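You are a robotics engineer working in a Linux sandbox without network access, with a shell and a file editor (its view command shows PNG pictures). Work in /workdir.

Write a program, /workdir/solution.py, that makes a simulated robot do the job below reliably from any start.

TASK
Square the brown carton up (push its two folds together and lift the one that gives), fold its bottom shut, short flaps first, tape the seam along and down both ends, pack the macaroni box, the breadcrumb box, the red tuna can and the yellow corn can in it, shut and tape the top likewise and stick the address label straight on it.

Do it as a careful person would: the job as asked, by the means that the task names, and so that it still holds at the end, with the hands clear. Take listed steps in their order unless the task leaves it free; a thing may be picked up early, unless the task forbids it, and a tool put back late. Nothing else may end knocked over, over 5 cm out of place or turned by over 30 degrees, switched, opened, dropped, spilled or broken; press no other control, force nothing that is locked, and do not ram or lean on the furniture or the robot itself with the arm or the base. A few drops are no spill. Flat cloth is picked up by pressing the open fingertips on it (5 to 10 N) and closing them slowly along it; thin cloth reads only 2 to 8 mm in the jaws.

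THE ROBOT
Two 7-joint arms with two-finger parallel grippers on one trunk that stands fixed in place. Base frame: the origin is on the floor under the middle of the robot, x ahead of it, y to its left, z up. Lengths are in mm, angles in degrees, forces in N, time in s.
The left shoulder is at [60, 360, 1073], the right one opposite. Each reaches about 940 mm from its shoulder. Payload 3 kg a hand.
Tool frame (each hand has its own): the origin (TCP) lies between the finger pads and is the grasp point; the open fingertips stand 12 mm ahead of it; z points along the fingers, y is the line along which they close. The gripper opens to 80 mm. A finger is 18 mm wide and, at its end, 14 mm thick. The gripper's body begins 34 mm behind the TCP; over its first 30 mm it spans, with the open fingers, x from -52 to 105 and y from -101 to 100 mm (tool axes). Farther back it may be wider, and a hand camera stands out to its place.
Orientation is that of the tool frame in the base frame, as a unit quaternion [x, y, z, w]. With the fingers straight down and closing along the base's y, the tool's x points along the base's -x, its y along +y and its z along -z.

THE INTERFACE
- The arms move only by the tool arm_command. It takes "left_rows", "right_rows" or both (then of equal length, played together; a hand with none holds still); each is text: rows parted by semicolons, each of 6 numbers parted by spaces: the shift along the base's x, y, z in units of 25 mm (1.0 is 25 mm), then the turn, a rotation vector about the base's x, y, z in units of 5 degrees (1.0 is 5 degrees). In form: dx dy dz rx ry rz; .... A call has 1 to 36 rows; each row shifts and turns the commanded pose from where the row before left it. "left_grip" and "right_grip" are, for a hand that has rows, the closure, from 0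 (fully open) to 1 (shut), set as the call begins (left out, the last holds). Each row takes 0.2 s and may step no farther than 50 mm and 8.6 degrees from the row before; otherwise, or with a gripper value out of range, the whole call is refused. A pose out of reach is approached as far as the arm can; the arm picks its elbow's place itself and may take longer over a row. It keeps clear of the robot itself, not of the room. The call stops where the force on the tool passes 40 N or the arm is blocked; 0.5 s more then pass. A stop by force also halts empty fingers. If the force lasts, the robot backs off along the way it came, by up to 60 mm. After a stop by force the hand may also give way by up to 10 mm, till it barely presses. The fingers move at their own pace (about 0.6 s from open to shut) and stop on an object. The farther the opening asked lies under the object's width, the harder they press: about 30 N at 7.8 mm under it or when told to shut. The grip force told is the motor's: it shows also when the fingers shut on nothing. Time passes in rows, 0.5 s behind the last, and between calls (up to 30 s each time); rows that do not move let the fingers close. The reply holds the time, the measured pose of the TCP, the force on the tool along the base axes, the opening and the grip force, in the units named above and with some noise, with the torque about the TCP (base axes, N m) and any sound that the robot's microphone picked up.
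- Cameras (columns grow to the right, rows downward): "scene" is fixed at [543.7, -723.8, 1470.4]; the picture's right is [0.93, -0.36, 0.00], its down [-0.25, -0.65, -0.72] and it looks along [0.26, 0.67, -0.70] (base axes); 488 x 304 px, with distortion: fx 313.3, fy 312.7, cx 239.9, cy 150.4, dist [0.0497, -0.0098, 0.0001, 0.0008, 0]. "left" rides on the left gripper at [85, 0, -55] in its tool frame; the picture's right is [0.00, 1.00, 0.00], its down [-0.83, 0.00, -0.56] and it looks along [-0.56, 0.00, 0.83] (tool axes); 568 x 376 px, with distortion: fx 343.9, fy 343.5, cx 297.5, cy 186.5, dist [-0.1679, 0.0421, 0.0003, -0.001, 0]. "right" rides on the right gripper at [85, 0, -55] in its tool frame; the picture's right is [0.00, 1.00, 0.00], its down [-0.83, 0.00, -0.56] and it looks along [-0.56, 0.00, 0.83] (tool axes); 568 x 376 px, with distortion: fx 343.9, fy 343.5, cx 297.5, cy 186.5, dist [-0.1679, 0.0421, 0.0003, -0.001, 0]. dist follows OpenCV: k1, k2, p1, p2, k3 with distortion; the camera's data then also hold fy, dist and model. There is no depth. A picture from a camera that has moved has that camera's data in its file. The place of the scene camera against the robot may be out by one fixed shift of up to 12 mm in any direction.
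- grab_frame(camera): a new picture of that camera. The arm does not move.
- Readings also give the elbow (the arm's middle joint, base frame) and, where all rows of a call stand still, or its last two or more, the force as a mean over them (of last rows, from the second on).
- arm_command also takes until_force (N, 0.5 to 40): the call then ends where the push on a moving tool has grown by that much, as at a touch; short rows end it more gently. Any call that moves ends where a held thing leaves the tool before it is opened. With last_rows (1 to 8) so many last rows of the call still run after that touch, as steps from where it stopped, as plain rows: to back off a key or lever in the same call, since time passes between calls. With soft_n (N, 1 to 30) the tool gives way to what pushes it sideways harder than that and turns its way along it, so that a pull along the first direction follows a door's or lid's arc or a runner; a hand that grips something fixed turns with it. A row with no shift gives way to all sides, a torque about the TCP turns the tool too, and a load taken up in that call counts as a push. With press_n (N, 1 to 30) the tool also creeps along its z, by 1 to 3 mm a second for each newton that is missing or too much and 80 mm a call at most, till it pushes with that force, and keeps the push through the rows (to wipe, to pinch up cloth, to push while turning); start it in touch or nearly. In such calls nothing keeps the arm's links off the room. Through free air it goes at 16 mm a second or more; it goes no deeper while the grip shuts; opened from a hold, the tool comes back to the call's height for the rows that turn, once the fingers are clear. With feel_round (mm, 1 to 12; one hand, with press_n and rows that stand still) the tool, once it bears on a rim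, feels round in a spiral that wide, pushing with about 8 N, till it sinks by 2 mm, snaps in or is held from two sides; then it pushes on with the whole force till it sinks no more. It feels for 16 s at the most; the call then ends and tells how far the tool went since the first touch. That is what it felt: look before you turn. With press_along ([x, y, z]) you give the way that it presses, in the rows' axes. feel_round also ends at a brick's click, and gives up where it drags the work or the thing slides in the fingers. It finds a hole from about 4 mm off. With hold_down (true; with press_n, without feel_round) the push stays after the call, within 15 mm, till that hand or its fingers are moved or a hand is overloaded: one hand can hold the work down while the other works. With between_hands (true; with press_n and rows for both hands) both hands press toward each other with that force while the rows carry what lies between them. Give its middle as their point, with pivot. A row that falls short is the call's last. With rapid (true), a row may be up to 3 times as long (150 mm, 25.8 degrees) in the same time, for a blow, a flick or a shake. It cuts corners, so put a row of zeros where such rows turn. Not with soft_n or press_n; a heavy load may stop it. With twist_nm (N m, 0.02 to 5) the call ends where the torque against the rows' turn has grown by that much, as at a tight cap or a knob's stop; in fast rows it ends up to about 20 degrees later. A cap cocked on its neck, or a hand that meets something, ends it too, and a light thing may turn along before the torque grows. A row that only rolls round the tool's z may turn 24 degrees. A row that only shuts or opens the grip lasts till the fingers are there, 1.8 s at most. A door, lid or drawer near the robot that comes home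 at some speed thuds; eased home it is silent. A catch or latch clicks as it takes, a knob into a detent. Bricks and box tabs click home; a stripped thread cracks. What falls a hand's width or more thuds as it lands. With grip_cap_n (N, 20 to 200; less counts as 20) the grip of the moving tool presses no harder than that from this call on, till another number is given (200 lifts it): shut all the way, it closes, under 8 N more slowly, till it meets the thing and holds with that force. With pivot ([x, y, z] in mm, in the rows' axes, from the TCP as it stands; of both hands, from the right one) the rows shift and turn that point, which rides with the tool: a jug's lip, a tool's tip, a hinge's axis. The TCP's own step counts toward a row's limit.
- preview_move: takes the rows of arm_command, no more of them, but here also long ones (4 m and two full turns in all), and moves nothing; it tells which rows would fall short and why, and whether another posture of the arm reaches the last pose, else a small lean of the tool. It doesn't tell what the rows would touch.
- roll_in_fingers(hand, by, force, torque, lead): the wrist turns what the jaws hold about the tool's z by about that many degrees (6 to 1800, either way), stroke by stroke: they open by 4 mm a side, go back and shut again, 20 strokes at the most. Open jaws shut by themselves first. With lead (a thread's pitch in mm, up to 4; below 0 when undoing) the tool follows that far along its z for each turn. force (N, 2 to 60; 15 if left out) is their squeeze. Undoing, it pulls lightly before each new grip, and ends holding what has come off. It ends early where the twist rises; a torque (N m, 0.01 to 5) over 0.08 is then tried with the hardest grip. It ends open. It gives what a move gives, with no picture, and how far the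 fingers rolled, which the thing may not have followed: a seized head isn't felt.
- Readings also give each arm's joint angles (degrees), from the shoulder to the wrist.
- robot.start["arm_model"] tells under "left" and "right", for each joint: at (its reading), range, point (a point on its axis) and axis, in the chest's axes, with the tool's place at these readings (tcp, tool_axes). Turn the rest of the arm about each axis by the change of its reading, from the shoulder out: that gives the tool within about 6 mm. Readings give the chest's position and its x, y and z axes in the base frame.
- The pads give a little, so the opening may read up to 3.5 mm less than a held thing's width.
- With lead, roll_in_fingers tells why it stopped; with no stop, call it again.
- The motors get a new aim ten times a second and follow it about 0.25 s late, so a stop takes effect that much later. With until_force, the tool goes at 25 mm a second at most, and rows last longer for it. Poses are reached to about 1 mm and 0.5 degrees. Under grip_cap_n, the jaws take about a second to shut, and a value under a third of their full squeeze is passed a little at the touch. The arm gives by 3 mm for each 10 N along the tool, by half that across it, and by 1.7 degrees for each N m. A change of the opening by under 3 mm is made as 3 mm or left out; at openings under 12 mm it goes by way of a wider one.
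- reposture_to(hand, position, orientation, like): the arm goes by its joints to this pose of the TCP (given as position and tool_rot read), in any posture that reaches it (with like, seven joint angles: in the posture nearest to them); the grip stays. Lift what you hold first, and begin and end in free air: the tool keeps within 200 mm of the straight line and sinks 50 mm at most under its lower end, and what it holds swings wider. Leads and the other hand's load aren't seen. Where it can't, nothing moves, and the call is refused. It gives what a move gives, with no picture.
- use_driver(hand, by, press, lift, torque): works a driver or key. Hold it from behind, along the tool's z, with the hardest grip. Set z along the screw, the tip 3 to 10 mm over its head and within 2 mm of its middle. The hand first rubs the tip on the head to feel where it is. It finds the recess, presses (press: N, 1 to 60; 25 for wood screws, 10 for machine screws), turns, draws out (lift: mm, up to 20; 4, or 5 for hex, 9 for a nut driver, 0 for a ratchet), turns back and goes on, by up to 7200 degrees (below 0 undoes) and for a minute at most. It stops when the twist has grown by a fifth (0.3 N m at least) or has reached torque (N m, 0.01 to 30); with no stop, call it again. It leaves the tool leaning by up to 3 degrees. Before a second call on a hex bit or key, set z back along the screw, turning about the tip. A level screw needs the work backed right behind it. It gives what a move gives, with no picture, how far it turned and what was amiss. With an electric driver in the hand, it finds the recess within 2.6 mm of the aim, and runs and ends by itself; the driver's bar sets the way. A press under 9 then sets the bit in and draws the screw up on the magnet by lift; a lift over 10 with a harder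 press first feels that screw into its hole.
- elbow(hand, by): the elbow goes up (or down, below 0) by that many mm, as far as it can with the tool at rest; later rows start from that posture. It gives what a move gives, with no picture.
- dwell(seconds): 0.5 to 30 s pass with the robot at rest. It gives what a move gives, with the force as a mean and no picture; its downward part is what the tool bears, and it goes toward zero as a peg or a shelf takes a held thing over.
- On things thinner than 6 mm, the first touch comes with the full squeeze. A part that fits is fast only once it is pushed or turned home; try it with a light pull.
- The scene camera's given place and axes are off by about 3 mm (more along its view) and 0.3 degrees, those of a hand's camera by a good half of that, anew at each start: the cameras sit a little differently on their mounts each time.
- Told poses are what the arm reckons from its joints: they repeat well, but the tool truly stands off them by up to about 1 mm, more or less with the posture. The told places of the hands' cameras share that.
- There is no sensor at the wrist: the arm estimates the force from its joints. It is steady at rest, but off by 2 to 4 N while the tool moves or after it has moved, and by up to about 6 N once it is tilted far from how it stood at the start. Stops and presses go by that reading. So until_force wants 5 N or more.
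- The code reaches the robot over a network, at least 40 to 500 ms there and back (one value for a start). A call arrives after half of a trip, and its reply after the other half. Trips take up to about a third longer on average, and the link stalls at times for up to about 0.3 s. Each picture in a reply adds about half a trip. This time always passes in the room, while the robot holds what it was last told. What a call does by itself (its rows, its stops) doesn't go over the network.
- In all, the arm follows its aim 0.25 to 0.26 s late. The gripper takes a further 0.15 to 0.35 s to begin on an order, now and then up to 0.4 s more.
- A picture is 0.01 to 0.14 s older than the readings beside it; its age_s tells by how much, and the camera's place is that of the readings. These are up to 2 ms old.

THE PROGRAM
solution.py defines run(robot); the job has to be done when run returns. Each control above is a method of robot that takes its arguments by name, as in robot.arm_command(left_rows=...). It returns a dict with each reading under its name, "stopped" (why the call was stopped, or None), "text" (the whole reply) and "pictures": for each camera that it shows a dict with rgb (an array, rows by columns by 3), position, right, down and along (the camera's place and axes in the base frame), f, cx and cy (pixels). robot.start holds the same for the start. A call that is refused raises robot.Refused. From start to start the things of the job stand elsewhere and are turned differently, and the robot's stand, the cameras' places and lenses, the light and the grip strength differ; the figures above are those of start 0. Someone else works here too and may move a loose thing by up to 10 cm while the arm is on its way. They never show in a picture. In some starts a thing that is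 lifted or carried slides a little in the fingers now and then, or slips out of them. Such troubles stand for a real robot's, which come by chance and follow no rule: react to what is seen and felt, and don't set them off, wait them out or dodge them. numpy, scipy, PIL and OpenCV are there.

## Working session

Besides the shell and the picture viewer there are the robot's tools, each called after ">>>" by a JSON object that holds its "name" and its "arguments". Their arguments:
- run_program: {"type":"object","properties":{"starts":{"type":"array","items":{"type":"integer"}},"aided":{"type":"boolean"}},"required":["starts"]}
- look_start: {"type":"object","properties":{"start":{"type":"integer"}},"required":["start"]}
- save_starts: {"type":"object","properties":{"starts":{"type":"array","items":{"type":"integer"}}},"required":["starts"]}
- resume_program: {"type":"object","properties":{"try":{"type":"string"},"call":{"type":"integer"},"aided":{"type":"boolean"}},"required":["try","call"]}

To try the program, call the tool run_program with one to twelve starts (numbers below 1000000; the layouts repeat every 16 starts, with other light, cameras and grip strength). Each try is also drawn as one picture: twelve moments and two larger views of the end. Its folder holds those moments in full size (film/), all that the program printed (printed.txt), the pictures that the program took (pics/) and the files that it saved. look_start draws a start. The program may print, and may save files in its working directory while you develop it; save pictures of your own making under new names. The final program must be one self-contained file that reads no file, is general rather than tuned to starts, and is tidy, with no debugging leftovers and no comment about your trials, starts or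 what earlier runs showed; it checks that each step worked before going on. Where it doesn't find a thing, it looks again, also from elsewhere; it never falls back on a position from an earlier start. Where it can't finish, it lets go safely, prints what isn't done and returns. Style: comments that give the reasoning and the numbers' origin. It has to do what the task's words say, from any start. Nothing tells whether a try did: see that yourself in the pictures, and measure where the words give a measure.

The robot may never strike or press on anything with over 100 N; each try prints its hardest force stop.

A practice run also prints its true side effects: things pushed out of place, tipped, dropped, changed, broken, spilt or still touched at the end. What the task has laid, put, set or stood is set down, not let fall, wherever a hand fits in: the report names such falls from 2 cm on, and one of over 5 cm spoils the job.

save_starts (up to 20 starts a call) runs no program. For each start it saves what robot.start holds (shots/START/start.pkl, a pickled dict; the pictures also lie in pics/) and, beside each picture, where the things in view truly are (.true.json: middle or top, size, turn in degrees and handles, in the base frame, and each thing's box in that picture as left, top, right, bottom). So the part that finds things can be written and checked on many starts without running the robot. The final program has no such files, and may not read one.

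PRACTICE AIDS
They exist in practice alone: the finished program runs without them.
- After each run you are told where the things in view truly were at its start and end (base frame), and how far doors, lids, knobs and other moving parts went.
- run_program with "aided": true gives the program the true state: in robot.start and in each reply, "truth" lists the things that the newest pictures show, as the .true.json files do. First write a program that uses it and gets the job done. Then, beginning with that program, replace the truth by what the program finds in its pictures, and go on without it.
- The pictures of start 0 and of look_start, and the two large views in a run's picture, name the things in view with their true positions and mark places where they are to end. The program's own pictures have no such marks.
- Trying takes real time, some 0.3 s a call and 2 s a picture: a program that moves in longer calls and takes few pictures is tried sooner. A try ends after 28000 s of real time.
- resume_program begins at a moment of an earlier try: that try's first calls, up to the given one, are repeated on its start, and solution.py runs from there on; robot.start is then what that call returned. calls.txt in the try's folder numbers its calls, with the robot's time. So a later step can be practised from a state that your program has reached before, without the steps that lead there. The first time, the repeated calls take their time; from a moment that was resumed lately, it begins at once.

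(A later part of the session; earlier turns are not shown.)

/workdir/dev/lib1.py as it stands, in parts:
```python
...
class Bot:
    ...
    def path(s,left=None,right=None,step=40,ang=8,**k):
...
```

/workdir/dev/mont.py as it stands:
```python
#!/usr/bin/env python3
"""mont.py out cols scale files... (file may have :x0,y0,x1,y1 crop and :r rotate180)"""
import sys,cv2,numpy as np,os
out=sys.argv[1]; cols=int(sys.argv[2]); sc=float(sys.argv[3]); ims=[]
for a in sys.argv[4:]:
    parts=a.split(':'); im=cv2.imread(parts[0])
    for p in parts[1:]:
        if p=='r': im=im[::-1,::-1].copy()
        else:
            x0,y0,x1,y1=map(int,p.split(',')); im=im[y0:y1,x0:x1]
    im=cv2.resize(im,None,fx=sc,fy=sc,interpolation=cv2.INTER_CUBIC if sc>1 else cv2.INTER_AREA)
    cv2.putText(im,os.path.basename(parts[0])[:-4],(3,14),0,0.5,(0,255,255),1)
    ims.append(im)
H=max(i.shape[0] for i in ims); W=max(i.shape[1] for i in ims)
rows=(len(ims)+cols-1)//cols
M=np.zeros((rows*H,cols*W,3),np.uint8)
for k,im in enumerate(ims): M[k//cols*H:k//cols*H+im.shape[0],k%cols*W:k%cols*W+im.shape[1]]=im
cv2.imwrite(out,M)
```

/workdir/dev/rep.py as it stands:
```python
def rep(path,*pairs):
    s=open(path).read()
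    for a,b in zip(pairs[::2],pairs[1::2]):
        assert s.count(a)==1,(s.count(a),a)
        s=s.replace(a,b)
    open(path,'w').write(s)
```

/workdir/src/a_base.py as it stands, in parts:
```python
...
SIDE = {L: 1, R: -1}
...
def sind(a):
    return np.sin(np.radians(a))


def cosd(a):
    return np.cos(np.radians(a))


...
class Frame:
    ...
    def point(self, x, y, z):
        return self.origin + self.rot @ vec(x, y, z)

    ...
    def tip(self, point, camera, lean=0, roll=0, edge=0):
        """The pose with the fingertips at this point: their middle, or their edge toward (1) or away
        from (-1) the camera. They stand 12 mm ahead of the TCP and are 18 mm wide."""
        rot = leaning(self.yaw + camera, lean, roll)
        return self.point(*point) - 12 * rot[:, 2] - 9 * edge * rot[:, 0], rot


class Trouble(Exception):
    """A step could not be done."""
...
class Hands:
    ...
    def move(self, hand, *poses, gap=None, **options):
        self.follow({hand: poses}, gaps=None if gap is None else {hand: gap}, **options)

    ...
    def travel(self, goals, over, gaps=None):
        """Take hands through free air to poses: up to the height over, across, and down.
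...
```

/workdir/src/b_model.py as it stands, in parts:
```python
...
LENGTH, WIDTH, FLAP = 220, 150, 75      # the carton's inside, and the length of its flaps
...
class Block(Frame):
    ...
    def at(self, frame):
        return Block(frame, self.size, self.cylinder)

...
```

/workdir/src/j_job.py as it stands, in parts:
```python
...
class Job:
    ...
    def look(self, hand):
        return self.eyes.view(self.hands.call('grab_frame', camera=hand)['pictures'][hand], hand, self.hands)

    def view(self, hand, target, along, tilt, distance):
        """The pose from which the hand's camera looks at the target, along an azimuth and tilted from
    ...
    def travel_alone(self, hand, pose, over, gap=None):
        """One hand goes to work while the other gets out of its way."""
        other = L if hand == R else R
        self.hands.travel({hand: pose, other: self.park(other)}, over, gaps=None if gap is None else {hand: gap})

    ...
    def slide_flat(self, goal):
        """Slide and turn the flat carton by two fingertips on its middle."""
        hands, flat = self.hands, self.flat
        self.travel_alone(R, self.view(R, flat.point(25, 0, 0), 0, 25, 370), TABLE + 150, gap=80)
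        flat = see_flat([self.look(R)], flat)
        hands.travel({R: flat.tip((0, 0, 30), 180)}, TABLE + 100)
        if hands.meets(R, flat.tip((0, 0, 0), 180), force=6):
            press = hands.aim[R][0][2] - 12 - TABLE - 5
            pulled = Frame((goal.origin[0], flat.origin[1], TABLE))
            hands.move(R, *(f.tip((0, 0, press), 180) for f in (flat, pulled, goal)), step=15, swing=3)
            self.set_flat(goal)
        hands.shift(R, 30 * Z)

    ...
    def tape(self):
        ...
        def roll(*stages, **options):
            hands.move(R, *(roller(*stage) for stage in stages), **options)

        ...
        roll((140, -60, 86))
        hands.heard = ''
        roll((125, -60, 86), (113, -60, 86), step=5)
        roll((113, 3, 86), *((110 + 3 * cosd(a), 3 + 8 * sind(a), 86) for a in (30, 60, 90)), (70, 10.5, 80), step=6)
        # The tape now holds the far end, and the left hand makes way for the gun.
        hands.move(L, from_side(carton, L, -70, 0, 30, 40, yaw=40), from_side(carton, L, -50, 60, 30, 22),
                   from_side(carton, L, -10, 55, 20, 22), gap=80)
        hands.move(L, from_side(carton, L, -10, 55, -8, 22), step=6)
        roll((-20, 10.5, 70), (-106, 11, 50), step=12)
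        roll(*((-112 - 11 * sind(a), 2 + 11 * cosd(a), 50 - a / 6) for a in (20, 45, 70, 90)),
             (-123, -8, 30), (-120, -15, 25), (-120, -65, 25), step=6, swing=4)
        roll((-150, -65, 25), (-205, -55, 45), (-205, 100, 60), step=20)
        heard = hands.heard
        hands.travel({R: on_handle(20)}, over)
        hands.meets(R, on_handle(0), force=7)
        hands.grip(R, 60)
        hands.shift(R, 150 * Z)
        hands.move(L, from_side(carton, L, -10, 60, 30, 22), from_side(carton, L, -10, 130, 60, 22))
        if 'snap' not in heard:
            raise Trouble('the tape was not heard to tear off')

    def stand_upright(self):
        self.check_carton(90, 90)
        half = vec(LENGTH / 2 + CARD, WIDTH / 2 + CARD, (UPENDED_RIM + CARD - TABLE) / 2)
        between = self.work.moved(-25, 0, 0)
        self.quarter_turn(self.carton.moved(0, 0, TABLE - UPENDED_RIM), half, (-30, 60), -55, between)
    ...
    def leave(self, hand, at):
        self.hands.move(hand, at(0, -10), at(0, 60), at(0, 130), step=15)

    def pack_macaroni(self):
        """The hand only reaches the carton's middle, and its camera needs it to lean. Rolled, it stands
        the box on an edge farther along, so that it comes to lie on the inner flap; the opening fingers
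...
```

```bash
cd /workdir && cat dev/b dev/hooks.py dev/stubs.py dev/p.py dev/s dev/rep.py; ls runs/038_start12 runs/038_start12/pics | tail -30
```

```text
#!/usr/bin/env python3
"""b exp.py [run mark]: build solution.py from src/*.py (not z_main) + hooks + experiment"""
import sys,glob,pickle
s=''.join(open(f).read()+'\n\n' for f in sorted(glob.glob('/workdir/src/[a-y]*.py')))+open('/workdir/dev/hooks.py').read()+open('/workdir/dev/stubs.py').read()
if len(sys.argv)>2:
    d=glob.glob('/workdir/runs/%03d_*'%int(sys.argv[2]))[0]; ck=open(d+'/ck_%s.pkl'%sys.argv[3],'rb').read()
    s+='\n_CK=%r\n_MARK=%r\n'%(ck,sys.argv[3])
    for l in open(d+'/log.txt'):
        if l.startswith('MARK '+sys.argv[3]+' '): print(d.split('/')[-1],l.strip())
else: s+='\n_CK=None\n_MARK=None\n'
s+=open('/workdir/dev/'+sys.argv[1]).read()
compile(s,'solution.py','exec'); open('/workdir/solution.py','w').write(s)

import pickle as _pk, time as _time
np.set_printoptions(precision=1, suppress=True, linewidth=220)
_log=open('log.txt','w'); _T0=_time.time()
def log(*a): print(*a,file=_log,flush=True)
Hands.n=0; Hands.quiet=False
_call=Hands.call
def _c(s,name,**k):
    r=_call(s,name,**k); s.n+=1
    if name=='grab_frame': log(f'#{s.n} pic {k["camera"]}'); s.shot=r
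    elif name!='arm_command' and 'left_position' in r and 'hand' in k: show(s,k['hand'],name)
    return r
Hands.call=_c
def show(s,h,tag=''):
    l=s.last
    import re
    txt=[x for x in l['text'].split('\n') if not re.match(r'(left|right)_[a-z_ ]+:|chest |t:|stops so far|(left|right) joints allow',x)]
    log(f"#{s.n} t{l['t']:.0f} {h[0]} {tag}",' '.join('%.1f'%v for v in l[h+'_position']),'F',' '.join('%.1f'%v for v in l[h+'_contact_force']),'T',' '.join('%.2f'%v for v in l[h+'_wrist_torque']),'g%.1f'%l[h+'_finger_gap'],'q',' '.join('%d'%x for x in l[h+'_joint angles']),' | '.join(txt).replace('the force on the tool changed by as much as was asked; the commanded pose now lies on the row\'s line, as far along as the tool got','UF')[:400])
_f=Hands.follow
def _fo(s,ways,**k):
    import sys
    f=sys._getframe(1); where=''
    while f and not where:
        if type(f.f_locals.get('self')).__name__=='Job': where='%s:%d'%(f.f_code.co_name[:9],f.f_lineno)
        f=f.f_back
    try: return _f(s,ways,**k)
    finally:
        for h,w in ways.items():
            p,rot=s.pose(h); show(s,h,where+' e%.1f/%.1f'%(np.linalg.norm(p-w[-1][0]),np.linalg.norm(turn_between(rot,w[-1][1]))))
Hands.follow=_fo
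def truth(s,*keys):
    o=[]
    for t in s.shot.get('truth',[]):
        n=t['name']
        if any(k in n for k in keys or ['']) and 'inside' not in n:
            n=n.replace('brown carton ','').replace(' flap','').replace('bottom','b').replace(' top',' t').replace(' wall',' W')
            o.append(f"{n} {t['now']:.0f}" + (f"@{[int(x) for x in t['centre']]}" if ' W' in n else '') if 'now' in t else f"{n} {[int(x) for x in t['centre']]} y{t['yaw']:.0f} t{t['tilt']}")
    if o: log('   TRUTH','; '.join(sorted(o)))
def pic(s,cam,*keys):
    p=s.look(cam); truth(s,*(keys or ['carton'])); return p
def mark(s,name,state=None):
    log('MARK',name,'call',s.n,'real %.0f'%(_time.time()-_T0))
    _pk.dump((s.n,s.aim,state),open('ck_%s.pkl'%name,'wb'))
def restore(s):
    s.n,s.aim,state=_pk.loads(_CK); return state
def tv(s,name):
    for t in s.last.get('truth',[]):
        if t['name']=='brown carton '+name or t['name']==name: return t

# ---- logging of sight against truth
TRUTH={}
def _tr(s):
    TRUTH.clear()
    for t in s.last.get('truth',[]): TRUTH[t['name']]=t
_look=Job.look
def _lk(j,cam):
    v=_look(j,cam)
    for t in j.hands.shot.get('truth',[]): TRUTH[t['name']]=dict(t,n=j.hands.n)
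    TRUTH['n']={'n':j.hands.n}
    truth(j.hands,'carton',' box',' can','gun','label')
    return v
Job.look=_lk
TN={MACARONI:'macaroni box',BREADCRUMBS:'breadcrumb box',TUNA:'red tuna can',CORN:'yellow corn can'}
def _t(n):
    t=TRUTH.get(n); return t if t and t['n']>=TRUTH['n']['n']-1 else None
def t_flat(views,guess=None):
    t=_t('brown carton'); return t and Frame((t['centre'][0],t['centre'][1],TABLE),t['yaw']+90).moved(0,-75,0)
def t_goods(views,name,guess=None):
    t=_t(TN[name]); return t and Frame(vec(*t['centre'])-Z*SIZES[name][2]/2,t['yaw'])
def t_gun(views,guess=None):
    t=_t('red tape gun'); return t and Frame(t['handles'][0],t['yaw'])
def t_label(views,guess=None):
    t=_t('address label'); return t and Frame(t['centre'],t['yaw']+90).moved(-57,0,0)
def t_carton(views,guess,*a):
    t,b=_t('brown carton'),_t('brown carton back wall')
    return t and b and Frame((vec(*t['centre'])+b['centre'])/2*(1,1,0)+guess.origin*Z,t['yaw'])
t_tube=t_carton
_LAST=[None]; _bf=best_fit
def best_fit(*a,**k):
    _LAST[0]=_bf(*a,**k); return _LAST[0]
def _wrap(n):
    o=globals()['see_'+n]
    def w(views,*a):
        tag='SEE %s %s'%(n,a[0][:4] if n=='goods' else '')
        try: f=o(views,*a)
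        except NotSeen as e: log(tag,'NOT',e); raise
        t=globals()['t_'+n](views,*a); l=_LAST[0]
        log(tag,f.origin,'y%.1f'%f.yaw,l.extras if len(l.extras) else '','q%.2f/%.2f/%d'%(l.edged,l.filled,l.points),'ERR %s %.1f'%(f.origin-t.origin,0 if getattr(f,'cylinder',0) else wrapped(f.yaw-t.yaw,180)) if t else '')
        return f
    globals()['see_'+n]=w
for _n in ('flat','goods','gun','label','carton','tube'): _wrap(_n)

def play(robot,until=None):
    import sys,types
    m=sys.modules['jobmod']=types.ModuleType('jobmod')
    for k in (Frame,Block,Eyes): k.__module__='jobmod'; setattr(m,k.__name__,k)
    job=Job(robot); first=0
    if _CK:
        first,state=restore(job.hands); job.__dict__.update(_pk.loads(state))
    for i,(name,step) in enumerate(job.steps()):
        if i<first: continue
        log('STEP',i,name)
        try: step()
        except Exception as e:
            import traceback; log(traceback.format_exc()[-1200:]); print('FAILED',name,e)
            for c in (L,R,'scene'): robot.grab_frame(camera=c)
            break
        mark(job.hands,'s%d'%(i+1),(i+1,_pk.dumps({k:v for k,v in job.__dict__.items() if k!='hands'})))
        if i==until: break
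    return job
def run(robot): play(robot)
#!/bin/bash
# s run [from-pattern] : short log
f=$(ls -d /workdir/runs/$1*)/log.txt
grep -v TRUTH $f | grep -v '^ ' | sed 's/ T [-0-9. ]* g/ g/; s/ q [-0-9 ]*/ /; s/  */ /g; s/\.[0-9] / /g' | cut -c1-${W:-150}
def rep(path,*pairs):
    s=open(path).read()
    for a,b in zip(pairs[::2],pairs[1::2]):
        assert s.count(a)==1,(s.count(a),a)
        s=s.replace(a,b)
    open(path,'w').write(s)
runs/038_start12:
calls.txt
ck_s15.pkl
film
film.png
log.txt
pics
printed.txt
solution.py

runs/038_start12/pics:
352_right.json
352_right.png
354_right.json
354_right.png
360_right.json
360_right.png
410_right.json
410_right.png
412_right.json
412_right.png
```

```bash
cd /workdir && python3 dev/mont.py /tmp/m.png 2 1.3 runs/038_start12/pics/410_right.png runs/038_start12/pics/412_right.png; cat runs/038_start12/printed.txt; cat dev/dry.py
```

```text
"""kinematic dry run of the job over layouts: reach and clearance"""
import sys,glob,json,pickle,os
os.chdir('/workdir')
src=''.join(open(f).read()+'\n' for f in sorted(glob.glob('src/[a-y]*.py')))
exec(src)
OFF=src[:src.index('# How the goods are held')].count('\n')
np.set_printoptions(precision=0,suppress=True,linewidth=200)
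from scipy.spatial import cKDTree
TN={MACARONI:'macaroni box',BREADCRUMBS:'breadcrumb box',TUNA:'red tuna can',CORN:'yellow corn can'}
EDGE=[255,91,250,335,36,150,235,70,320,200,135,235,55,175,195,135]
def layout(s):
    if os.path.exists('dev/layouts.json'): return json.load(open('dev/layouts.json'))[str(s)]
    T={}
    for f in glob.glob(f'shots/{s}/pics/*.true.json'):
        d=json.load(open(f)); d=d if isinstance(d,list) else d.get('things',d)
        for t in d: T[t['name']]=t
    T.setdefault('brown carton',{'centre':[723,{4:-322,9:-215,14:-218}.get(s,0),752],'yaw':-90})
    y=T['brown carton']['centre'][1]
    T.setdefault('address label',{'centre':[848,y+270,825],'yaw':-90})
    T.setdefault('red tape gun',{'handles':[[658,y-405,779]],'yaw':10})
    return T
class Fake:
    def __init__(s,start):
        s.start=start; s.arms={h:Arm(start,h) for h in (L,R)}; s.q={h:s.arms[h].at.copy() for h in (L,R)}
        s.p={h:(np.array(start[h+'_position']),Rotation.from_quat(start[h+'_tool_rot']).as_matrix()) for h in (L,R)}
        s.g={L:80,R:80}; s.t=0; s.notes={}; s.job=None; s.held=None; s.calls=0; s.pics=0
    def note(s,k,v,extra=''):
        f=sys._getframe(); names=[]
        while f:
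            if 'self' in f.f_locals and isinstance(f.f_locals['self'],Job) and not f.f_code.co_name.startswith('<'): names.append('%s:%d'%(f.f_code.co_name,f.f_lineno-OFF))
            f=f.f_back
        k=(names[-1].split(':')[0]+'/'+names[0] if names else '',k)
        if k not in s.notes or v<s.notes[k][0]: s.notes[k]=(v,extra)
    def reply(s,stop=None):
        r={'stopped':stop,'text':'heard: snap rip','t':s.t,'pictures':{L:None,R:None}}; s.calls+=1
        for h in (L,R):
            r[h+'_position']=s.p[h][0]; r[h+'_tool_rot']=Rotation.from_matrix(s.p[h][1]).as_quat(); r[h+'_finger_gap']=s.g[h]; r[h+'_joint angles']=s.q[h]; r[h+'_contact_force']=[0,0,0]
        return r
    def grab_frame(s,camera): s.pics+=1; return s.reply()
    def reposture_to(s,hand,position,orientation,like): s.q[hand]=np.array(like); s.t+=3; return s.reply()
    def dwell(s,seconds): s.t+=seconds; return s.reply()
    def arm_command(s,**k):
        rows={h:[np.array(r.split(),float) for r in k[h+'_rows'].split(';')] for h in (L,R) if h+'_rows' in k}
        s.t+=0.9
        for h in rows:
            if h+'_grip' in k:
                s.g[h]=80*(1-k[h+'_grip'])
                if s.g[h]==0:
                    s.g[h]=3
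                    for n,t in s.job.things.items():
                        if n in SIZES and np.linalg.norm(t.point(0,0,t.size[2])-s.p[h][0])<32 and s.p[h][0][2]-12<t.origin[2]+t.size[2]: s.g[h]=t.size[1]; s.held=n
                    if np.linalg.norm(s.job.gun.point(48,0,0)-s.p[h][0])<20: s.g[h]=22
        for i in range(len(next(iter(rows.values())))):
            s.t+=max(0.2,max(np.linalg.norm(rows[h][i][:3]) for h in rows)) if 'until_force' in k else 0.2
            for h in rows:
                r=rows[h][i]; assert np.linalg.norm(r[:3])<=2 and np.linalg.norm(r[3:])*5<=8.6
                s.p[h]=(s.p[h][0]+r[:3]*25,Rotation.from_rotvec(np.radians(r[3:]*5)).as_matrix()@s.p[h][1])
                q=s.q[h].copy(); q[2]+=0.15*(10-q[2]); q[0]+=0.1*(-SIDE[h]*azimuth(s.p[h][0]-SHOULDER[h])-q[0])
                s.q[h],e=s.arms[h].solve(*s.p[h],q)
                if e>1: s.note('IK '+h,-e,'%s q%s'%(s.p[h][0],s.q[h]))
                P=hand_points(s.p[h],s.g[h])
                for n,t in s.job.things.items():
                    if n=='carton' or (n in SIZES and s.g[h]==t.size[1] and n==s.held): continue
                    if np.linalg.norm(t.point(0,0,t.size[2])-s.p[h][0])<(60 if n in SIZES else 110) and (n in SIZES or (n,h) in (('gun',R),('feeder',L)) and s.step in('tape the bottom','tape the top','stick the label on')): continue
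                    if n in('gun','tape roll') and s.g[h]==22: continue
                    d=t.distance(P)
                    if d<4: s.note('%s near %s'%(h,n),d,'%s'%s.p[h][0])
            if np.linalg.norm(s.p[L][0]-s.p[R][0])<300:
                d=cKDTree(hand_points(s.p[L],s.g[L])).query(hand_points(s.p[R],s.g[R]))[0].min()
                if d<20 and s.step not in ('shut the bottom','shut the top','stick the label on') or d<3: s.note('hands',d,'%s %s'%(s.p[L][0],s.p[R][0]))
        if k.get('until_force')==6: s.p[R]=(s.p[R][0]+Z*12,s.p[R][1]); return s.reply('touch')
        return s.reply()
for s in map(int,sys.argv[1:] or range(16)):
    T=layout(s)
    def see_table(v): return 548.,EDGE[s]
    def see_flat(v,g=None):
        t=T['brown carton']; return g or Frame((t['centre'][0],t['centre'][1],TABLE),t['yaw']+90).moved(0,-75,0)
    def see_goods(v,n,g=None):
        t=T[TN[n]]; return g or Block(Frame(vec(*t['centre'])-Z*SIZES[n][2]/2,t['yaw']),SIZES[n],n in CANS)
    def see_gun(v,g=None): t=T['red tape gun']; return g or Frame(t['handles'][0],t['yaw'])
    def see_label(v,g=None): t=T['address label']; return g or Frame(t['centre'],t['yaw']+90).moved(-57,0,0)
    def see_carton(v,g,*f): g.shear=0; return g
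    see_tube=see_carton
    Job.look=lambda j,h: j.hands.call('grab_frame',camera=h)
    f=Fake(pickle.load(open(f'shots/{s}/start.pkl','rb'))); job=f.job=Job(f); acts=[]
    def wrap(n):
        o=getattr(job,n)
        def w(*a,**k):
            r=o(*a,**k); acts.append('%s %s'%(n[:4],a[1][:4] if n=='pick' else a[0][:4])+(' %s'%np.array(r) if r else ' >%s'%job.things[a[0]].origin[:2])); return r
        setattr(job,n,w)
    wrap('pick'); wrap('pull_nearer')
    osl=job.slide_flat
    def sl(goal):
        a=job.flat; p=Frame((goal.origin[0],a.origin[1],TABLE)); d={}
        for u,v in ((a,p),(p,goal)):
            for t in np.linspace(0,1,8):
                B=job.things['carton'].at(Frame(u.origin+t*(v.origin-u.origin),u.yaw+t*(v.yaw-u.yaw)))
                for n,th in job.things.items():
                    if n!='carton': d[n]=min(d.get(n,99),B.distance(th.outline()))
        acts.append('slide %s y%.0f %s'%((goal.origin-a.origin)[:2],a.yaw,{n[:4]:int(x) for n,x in d.items() if x<6} or '')); osl(goal)
    job.slide_flat=sl
    for name,step in job.steps():
        f.step=name
        try: step()
        except Trouble as e: print('  FAILED',name,e); break
    print('layout',s,'t%.0f'%f.t,f.calls,f.pics,'work',job.work.origin[:2],'; '.join(acts))
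    for k,(v,x) in f.notes.items(): print('    ',*k,'%.0f'%v,x)
```

View /tmp/m.png

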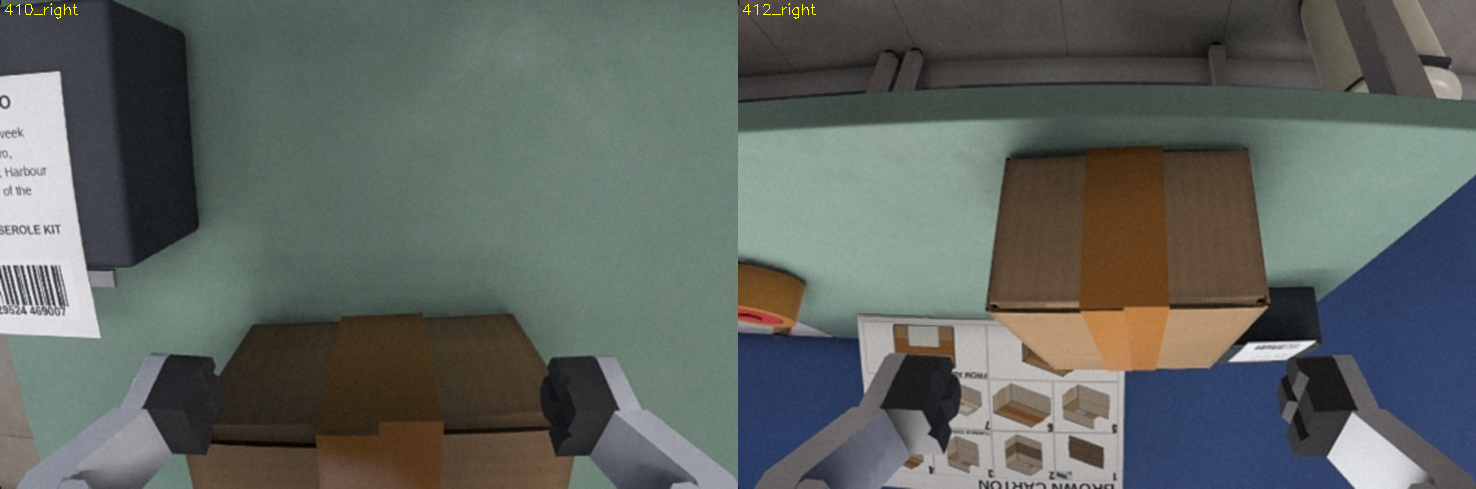

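```bash
cd /workdir && grep -h "tape:" runs/035_start12/log.txt runs/036_start12/log.txt | grep " r " | sed 's/ q [-0-9 ]*/ /' | cut -c1-150 | grep -E "heard|:12[34][0-9]" | head -50
```

```text
#166 t372 r tape:1230 e2.2/1.7 807.4 -170.1 1056.5 F 2.5 1.6 -7.4 T 0.10 -0.74 -0.31 g22.5 
#167 t377 r tape:1231 e2.7/0.2 742.7 -169.9 1131.2 F 0.6 1.7 1.0 T 0.11 0.04 -0.14 g21.9 heard: rip, rip, rip, rip
#170 t387 r tape:1236 e1.4/0.6 471.3 -178.4 1104.4 F -1.8 1.1 -1.1 T 0.00 -0.18 -0.44 g21.9 heard: rip, rip, rip, rip
#171 t395 r tape:1237 e0.4/1.0 395.4 -178.8 972.3 F -4.7 1.9 -5.2 T -0.08 0.80 -0.23 g21.9 heard: rip, rip
#172 t398 r tape:1239 e1.5/0.7 402.5 -180.1 1207.6 F -1.3 1.3 -5.7 T -0.01 0.23 -0.38 g21.9 heard: snap
#173 t403 r tape:1241 e2.9/0.4 743.3 -678.6 799.8 F -2.9 0.9 -2.9 T -0.07 -0.11 -0.07 g21.9 
#174 t405 r tape:1242 e1.2/1.2 742.2 -675.1 779.7 F -1.7 1.0 0.6 T -0.17 -0.31 -0.05 g21.9 
#175 t407 r tape:1243 e0.3/0.4 742.3 -676.0 778.8 F -2.1 -1.5 0.9 T 0.14 -0.23 -0.01 g60.0 
#176 t409 r tape:1244 e2.0/0.4 742.6 -674.2 928.5 F 0.4 1.3 1.2 T -0.09 -0.01 0.19 g60.0 
#313 t744 r tape:1230 e1.1/1.6 818.5 -170.5 985.2 F 4.7 3.6 -6.6 T 0.19 -0.77 -0.08 g23.1 heard: rip
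#314 t750 r tape:1231 e2.1/0.4 754.3 -171.0 1058.0 F -0.1 3.4 1.0 T 0.10 0.14 -0.28 g21.9 heard: snap, rip, rip, rip, rip
#317 t759 r tape:1236 e0.9/0.2 482.9 -178.0 1032.1 F -0.8 5.2 -1.8 T 0.04 -0.08 -0.10 g21.9 heard: rip, rip, rip, rip
#318 t766 r tape:1237 e0.7/0.9 407.8 -180.7 900.1 F -3.4 2.1 -6.7 T 0.06 0.65 -0.32 g21.9 
#319 t770 r tape:1239 e1.5/0.3 414.1 -180.2 1135.7 F -1.4 2.8 -6.6 T 0.02 0.16 -0.24 g21.9 heard: snap
#320 t775 r tape:1241 e1.0/0.5 743.1 -675.5 799.7 F -2.0 -0.8 -2.6 T 0.01 -0.17 0.12 g21.9 
#321 t776 r tape:1242 e0.8/0.4 743.1 -675.0 779.7 F -1.3 -0.4 -1.2 T 0.01 -0.13 0.28 g21.9 
#322 t778 r tape:1243 e0.6/0.5 743.1 -674.6 778.7 F -1.6 1.5 0.1 T -0.05 -0.29 0.18 g60.0 
#323 t779 r tape:1244 e1.2/0.5 741.7 -674.7 928.3 F -0.3 1.0 -0.6 T -0.11 -0.07 -0.09 g60.0 
```

```bash
cd /workdir && python3 - <<'E'
import sys; sys.path.insert(0,'dev')
from rep import rep
rep('src/j_job.py',
"""        self.look(R)
        roll((140, -60, 86))
        hands.heard = ''
        roll((125, -60, 86), (113, -60, 86), step=5)
""","""        roll((140, -47, 86))
        hands.heard = ''
        roll((125, -47, 86), (113, -47, 86), step=5)
""",
"roll((-20, 10.5, 70), (-106, 11, 50), step=12)","roll((-20, 10, 70), (-104, 9, 50), step=12)",
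"""        roll(*((-112 - 11 * sind(a), 2 + 11 * cosd(a), 50 - a / 6) for a in (20, 45, 70, 90)),
             (-123, -8, 30), (-120, -15, 25), (-120, -65, 25), step=6, swing=4)
        roll((-150, -65, 25), (-205, -55, 45), (-205, 100, 60), step=20)
""","""        roll(*((-110 - 10 * sind(a), 1 + 9 * cosd(a), 50 - a / 6) for a in (20, 45, 70, 90)),
             (-118, -8, 30), (-115, -15, 25), (-115, -46, 25), step=6, swing=4)
        roll((-150, -46, 25), (-205, -40, 45), (-205, 100, 60), step=20)
""",
"""        if 'snap' not in heard:
            raise Trouble('the tape was not heard to tear off')
""","""        if 'snap' not in heard:
            raise Trouble('the tape was not heard to tear off')
        self.travel_alone(R, carton.tip((LENGTH / 2 + 55, 0, 45), 0, 20), over, gap=80)
        self.look(R)
        hands.travel({R: self.view(R, carton.point(-LENGTH / 2, 0, -20), 0, 55, 250)}, over)
        self.look(R)
""",
"""        self.hands.move(hand, at(0, -10), at(0, 60), at(0, 130), step=15)
""","""        self.hands.move(hand, at(0, -10), at(0, 60), at(0, 130), step=15)
        self.hands.move(hand, self.view(hand, self.carton.point(0, 0, -60), 90 * SIDE[hand], 0, 300), gap=80)
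        self.look(hand)
""")
E
python3 dev/dry.py 2 8 12 4 2>&1 | cut -c1-250; dev/b p.py
```

```text
layout 2 t768 314 68 work [ 668. -138.] slide [-41.   0.] y16 {'maca': 1}; pick brea [330.  35.   5.  16.]; pick maca [183.   0.   0.  19.]; pick maca [90. 33.  0. 12. 15.]; pick brea [90. 33.  0. 11. 22.]; pick tuna [270  28   0  12   0]; pick corn 
     pack_corn/pick:159 left near feeder 4 [762. 116. 792.]
layout 8 t854 360 80 work [668. -46.] pick tuna [90.  0.  0. 18.]; pick corn [-30.  35.   0.  20.]; slide [-33.   2.] y-4 ; pick brea [ 9. 24.  5. 16.]; pull maca >[ 865. -101.]; pull maca >[860. -82.]; pick maca [354.  24.   0.  19.]; pick maca [90.
     make_room/pick:159 left near feeder 3 [649. 137. 782.]
     make_room/pick:160 left near feeder 3 [649. 137. 790.]
     upend/quarter_turn:375 left near feeder 1 [690.  97. 899.]
     pack_corn/pick:159 left near feeder 4 [586. 269. 792.]
layout 12 t837 358 80 work [ 668. -175.] pick corn [90.  0.  0. 20.]; pick tuna [90.  0.  0. 18.]; slide [-65.  27.] y19 {'brea': 3}; pull brea >[ 862. -381.]; pick brea [51. 12.  0. 16.]; pull maca >[ 866. -209.]; pick maca [75. 24.  0. 19.]; pick m
layout 4 t816 343 76 work [ 668. -194.] pick tuna [ 0. 24.  0. 18.]; pick corn [90.  0.  0. 20.]; slide [-55.  52.] y0 ; pick brea [355.  24.  -5.  16.]; pick maca [38. 35. -5. 19.]; pick maca [90. 33.  0. 12. 15.]; pick brea [90. 33.  0. 11. 22.]; p
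     make_room/set_down:170 right near macaroni box 4 [ 829. -346.  779.]
     make_room/set_down:172 right near macaroni box 4 [ 829. -346.  779.]
```

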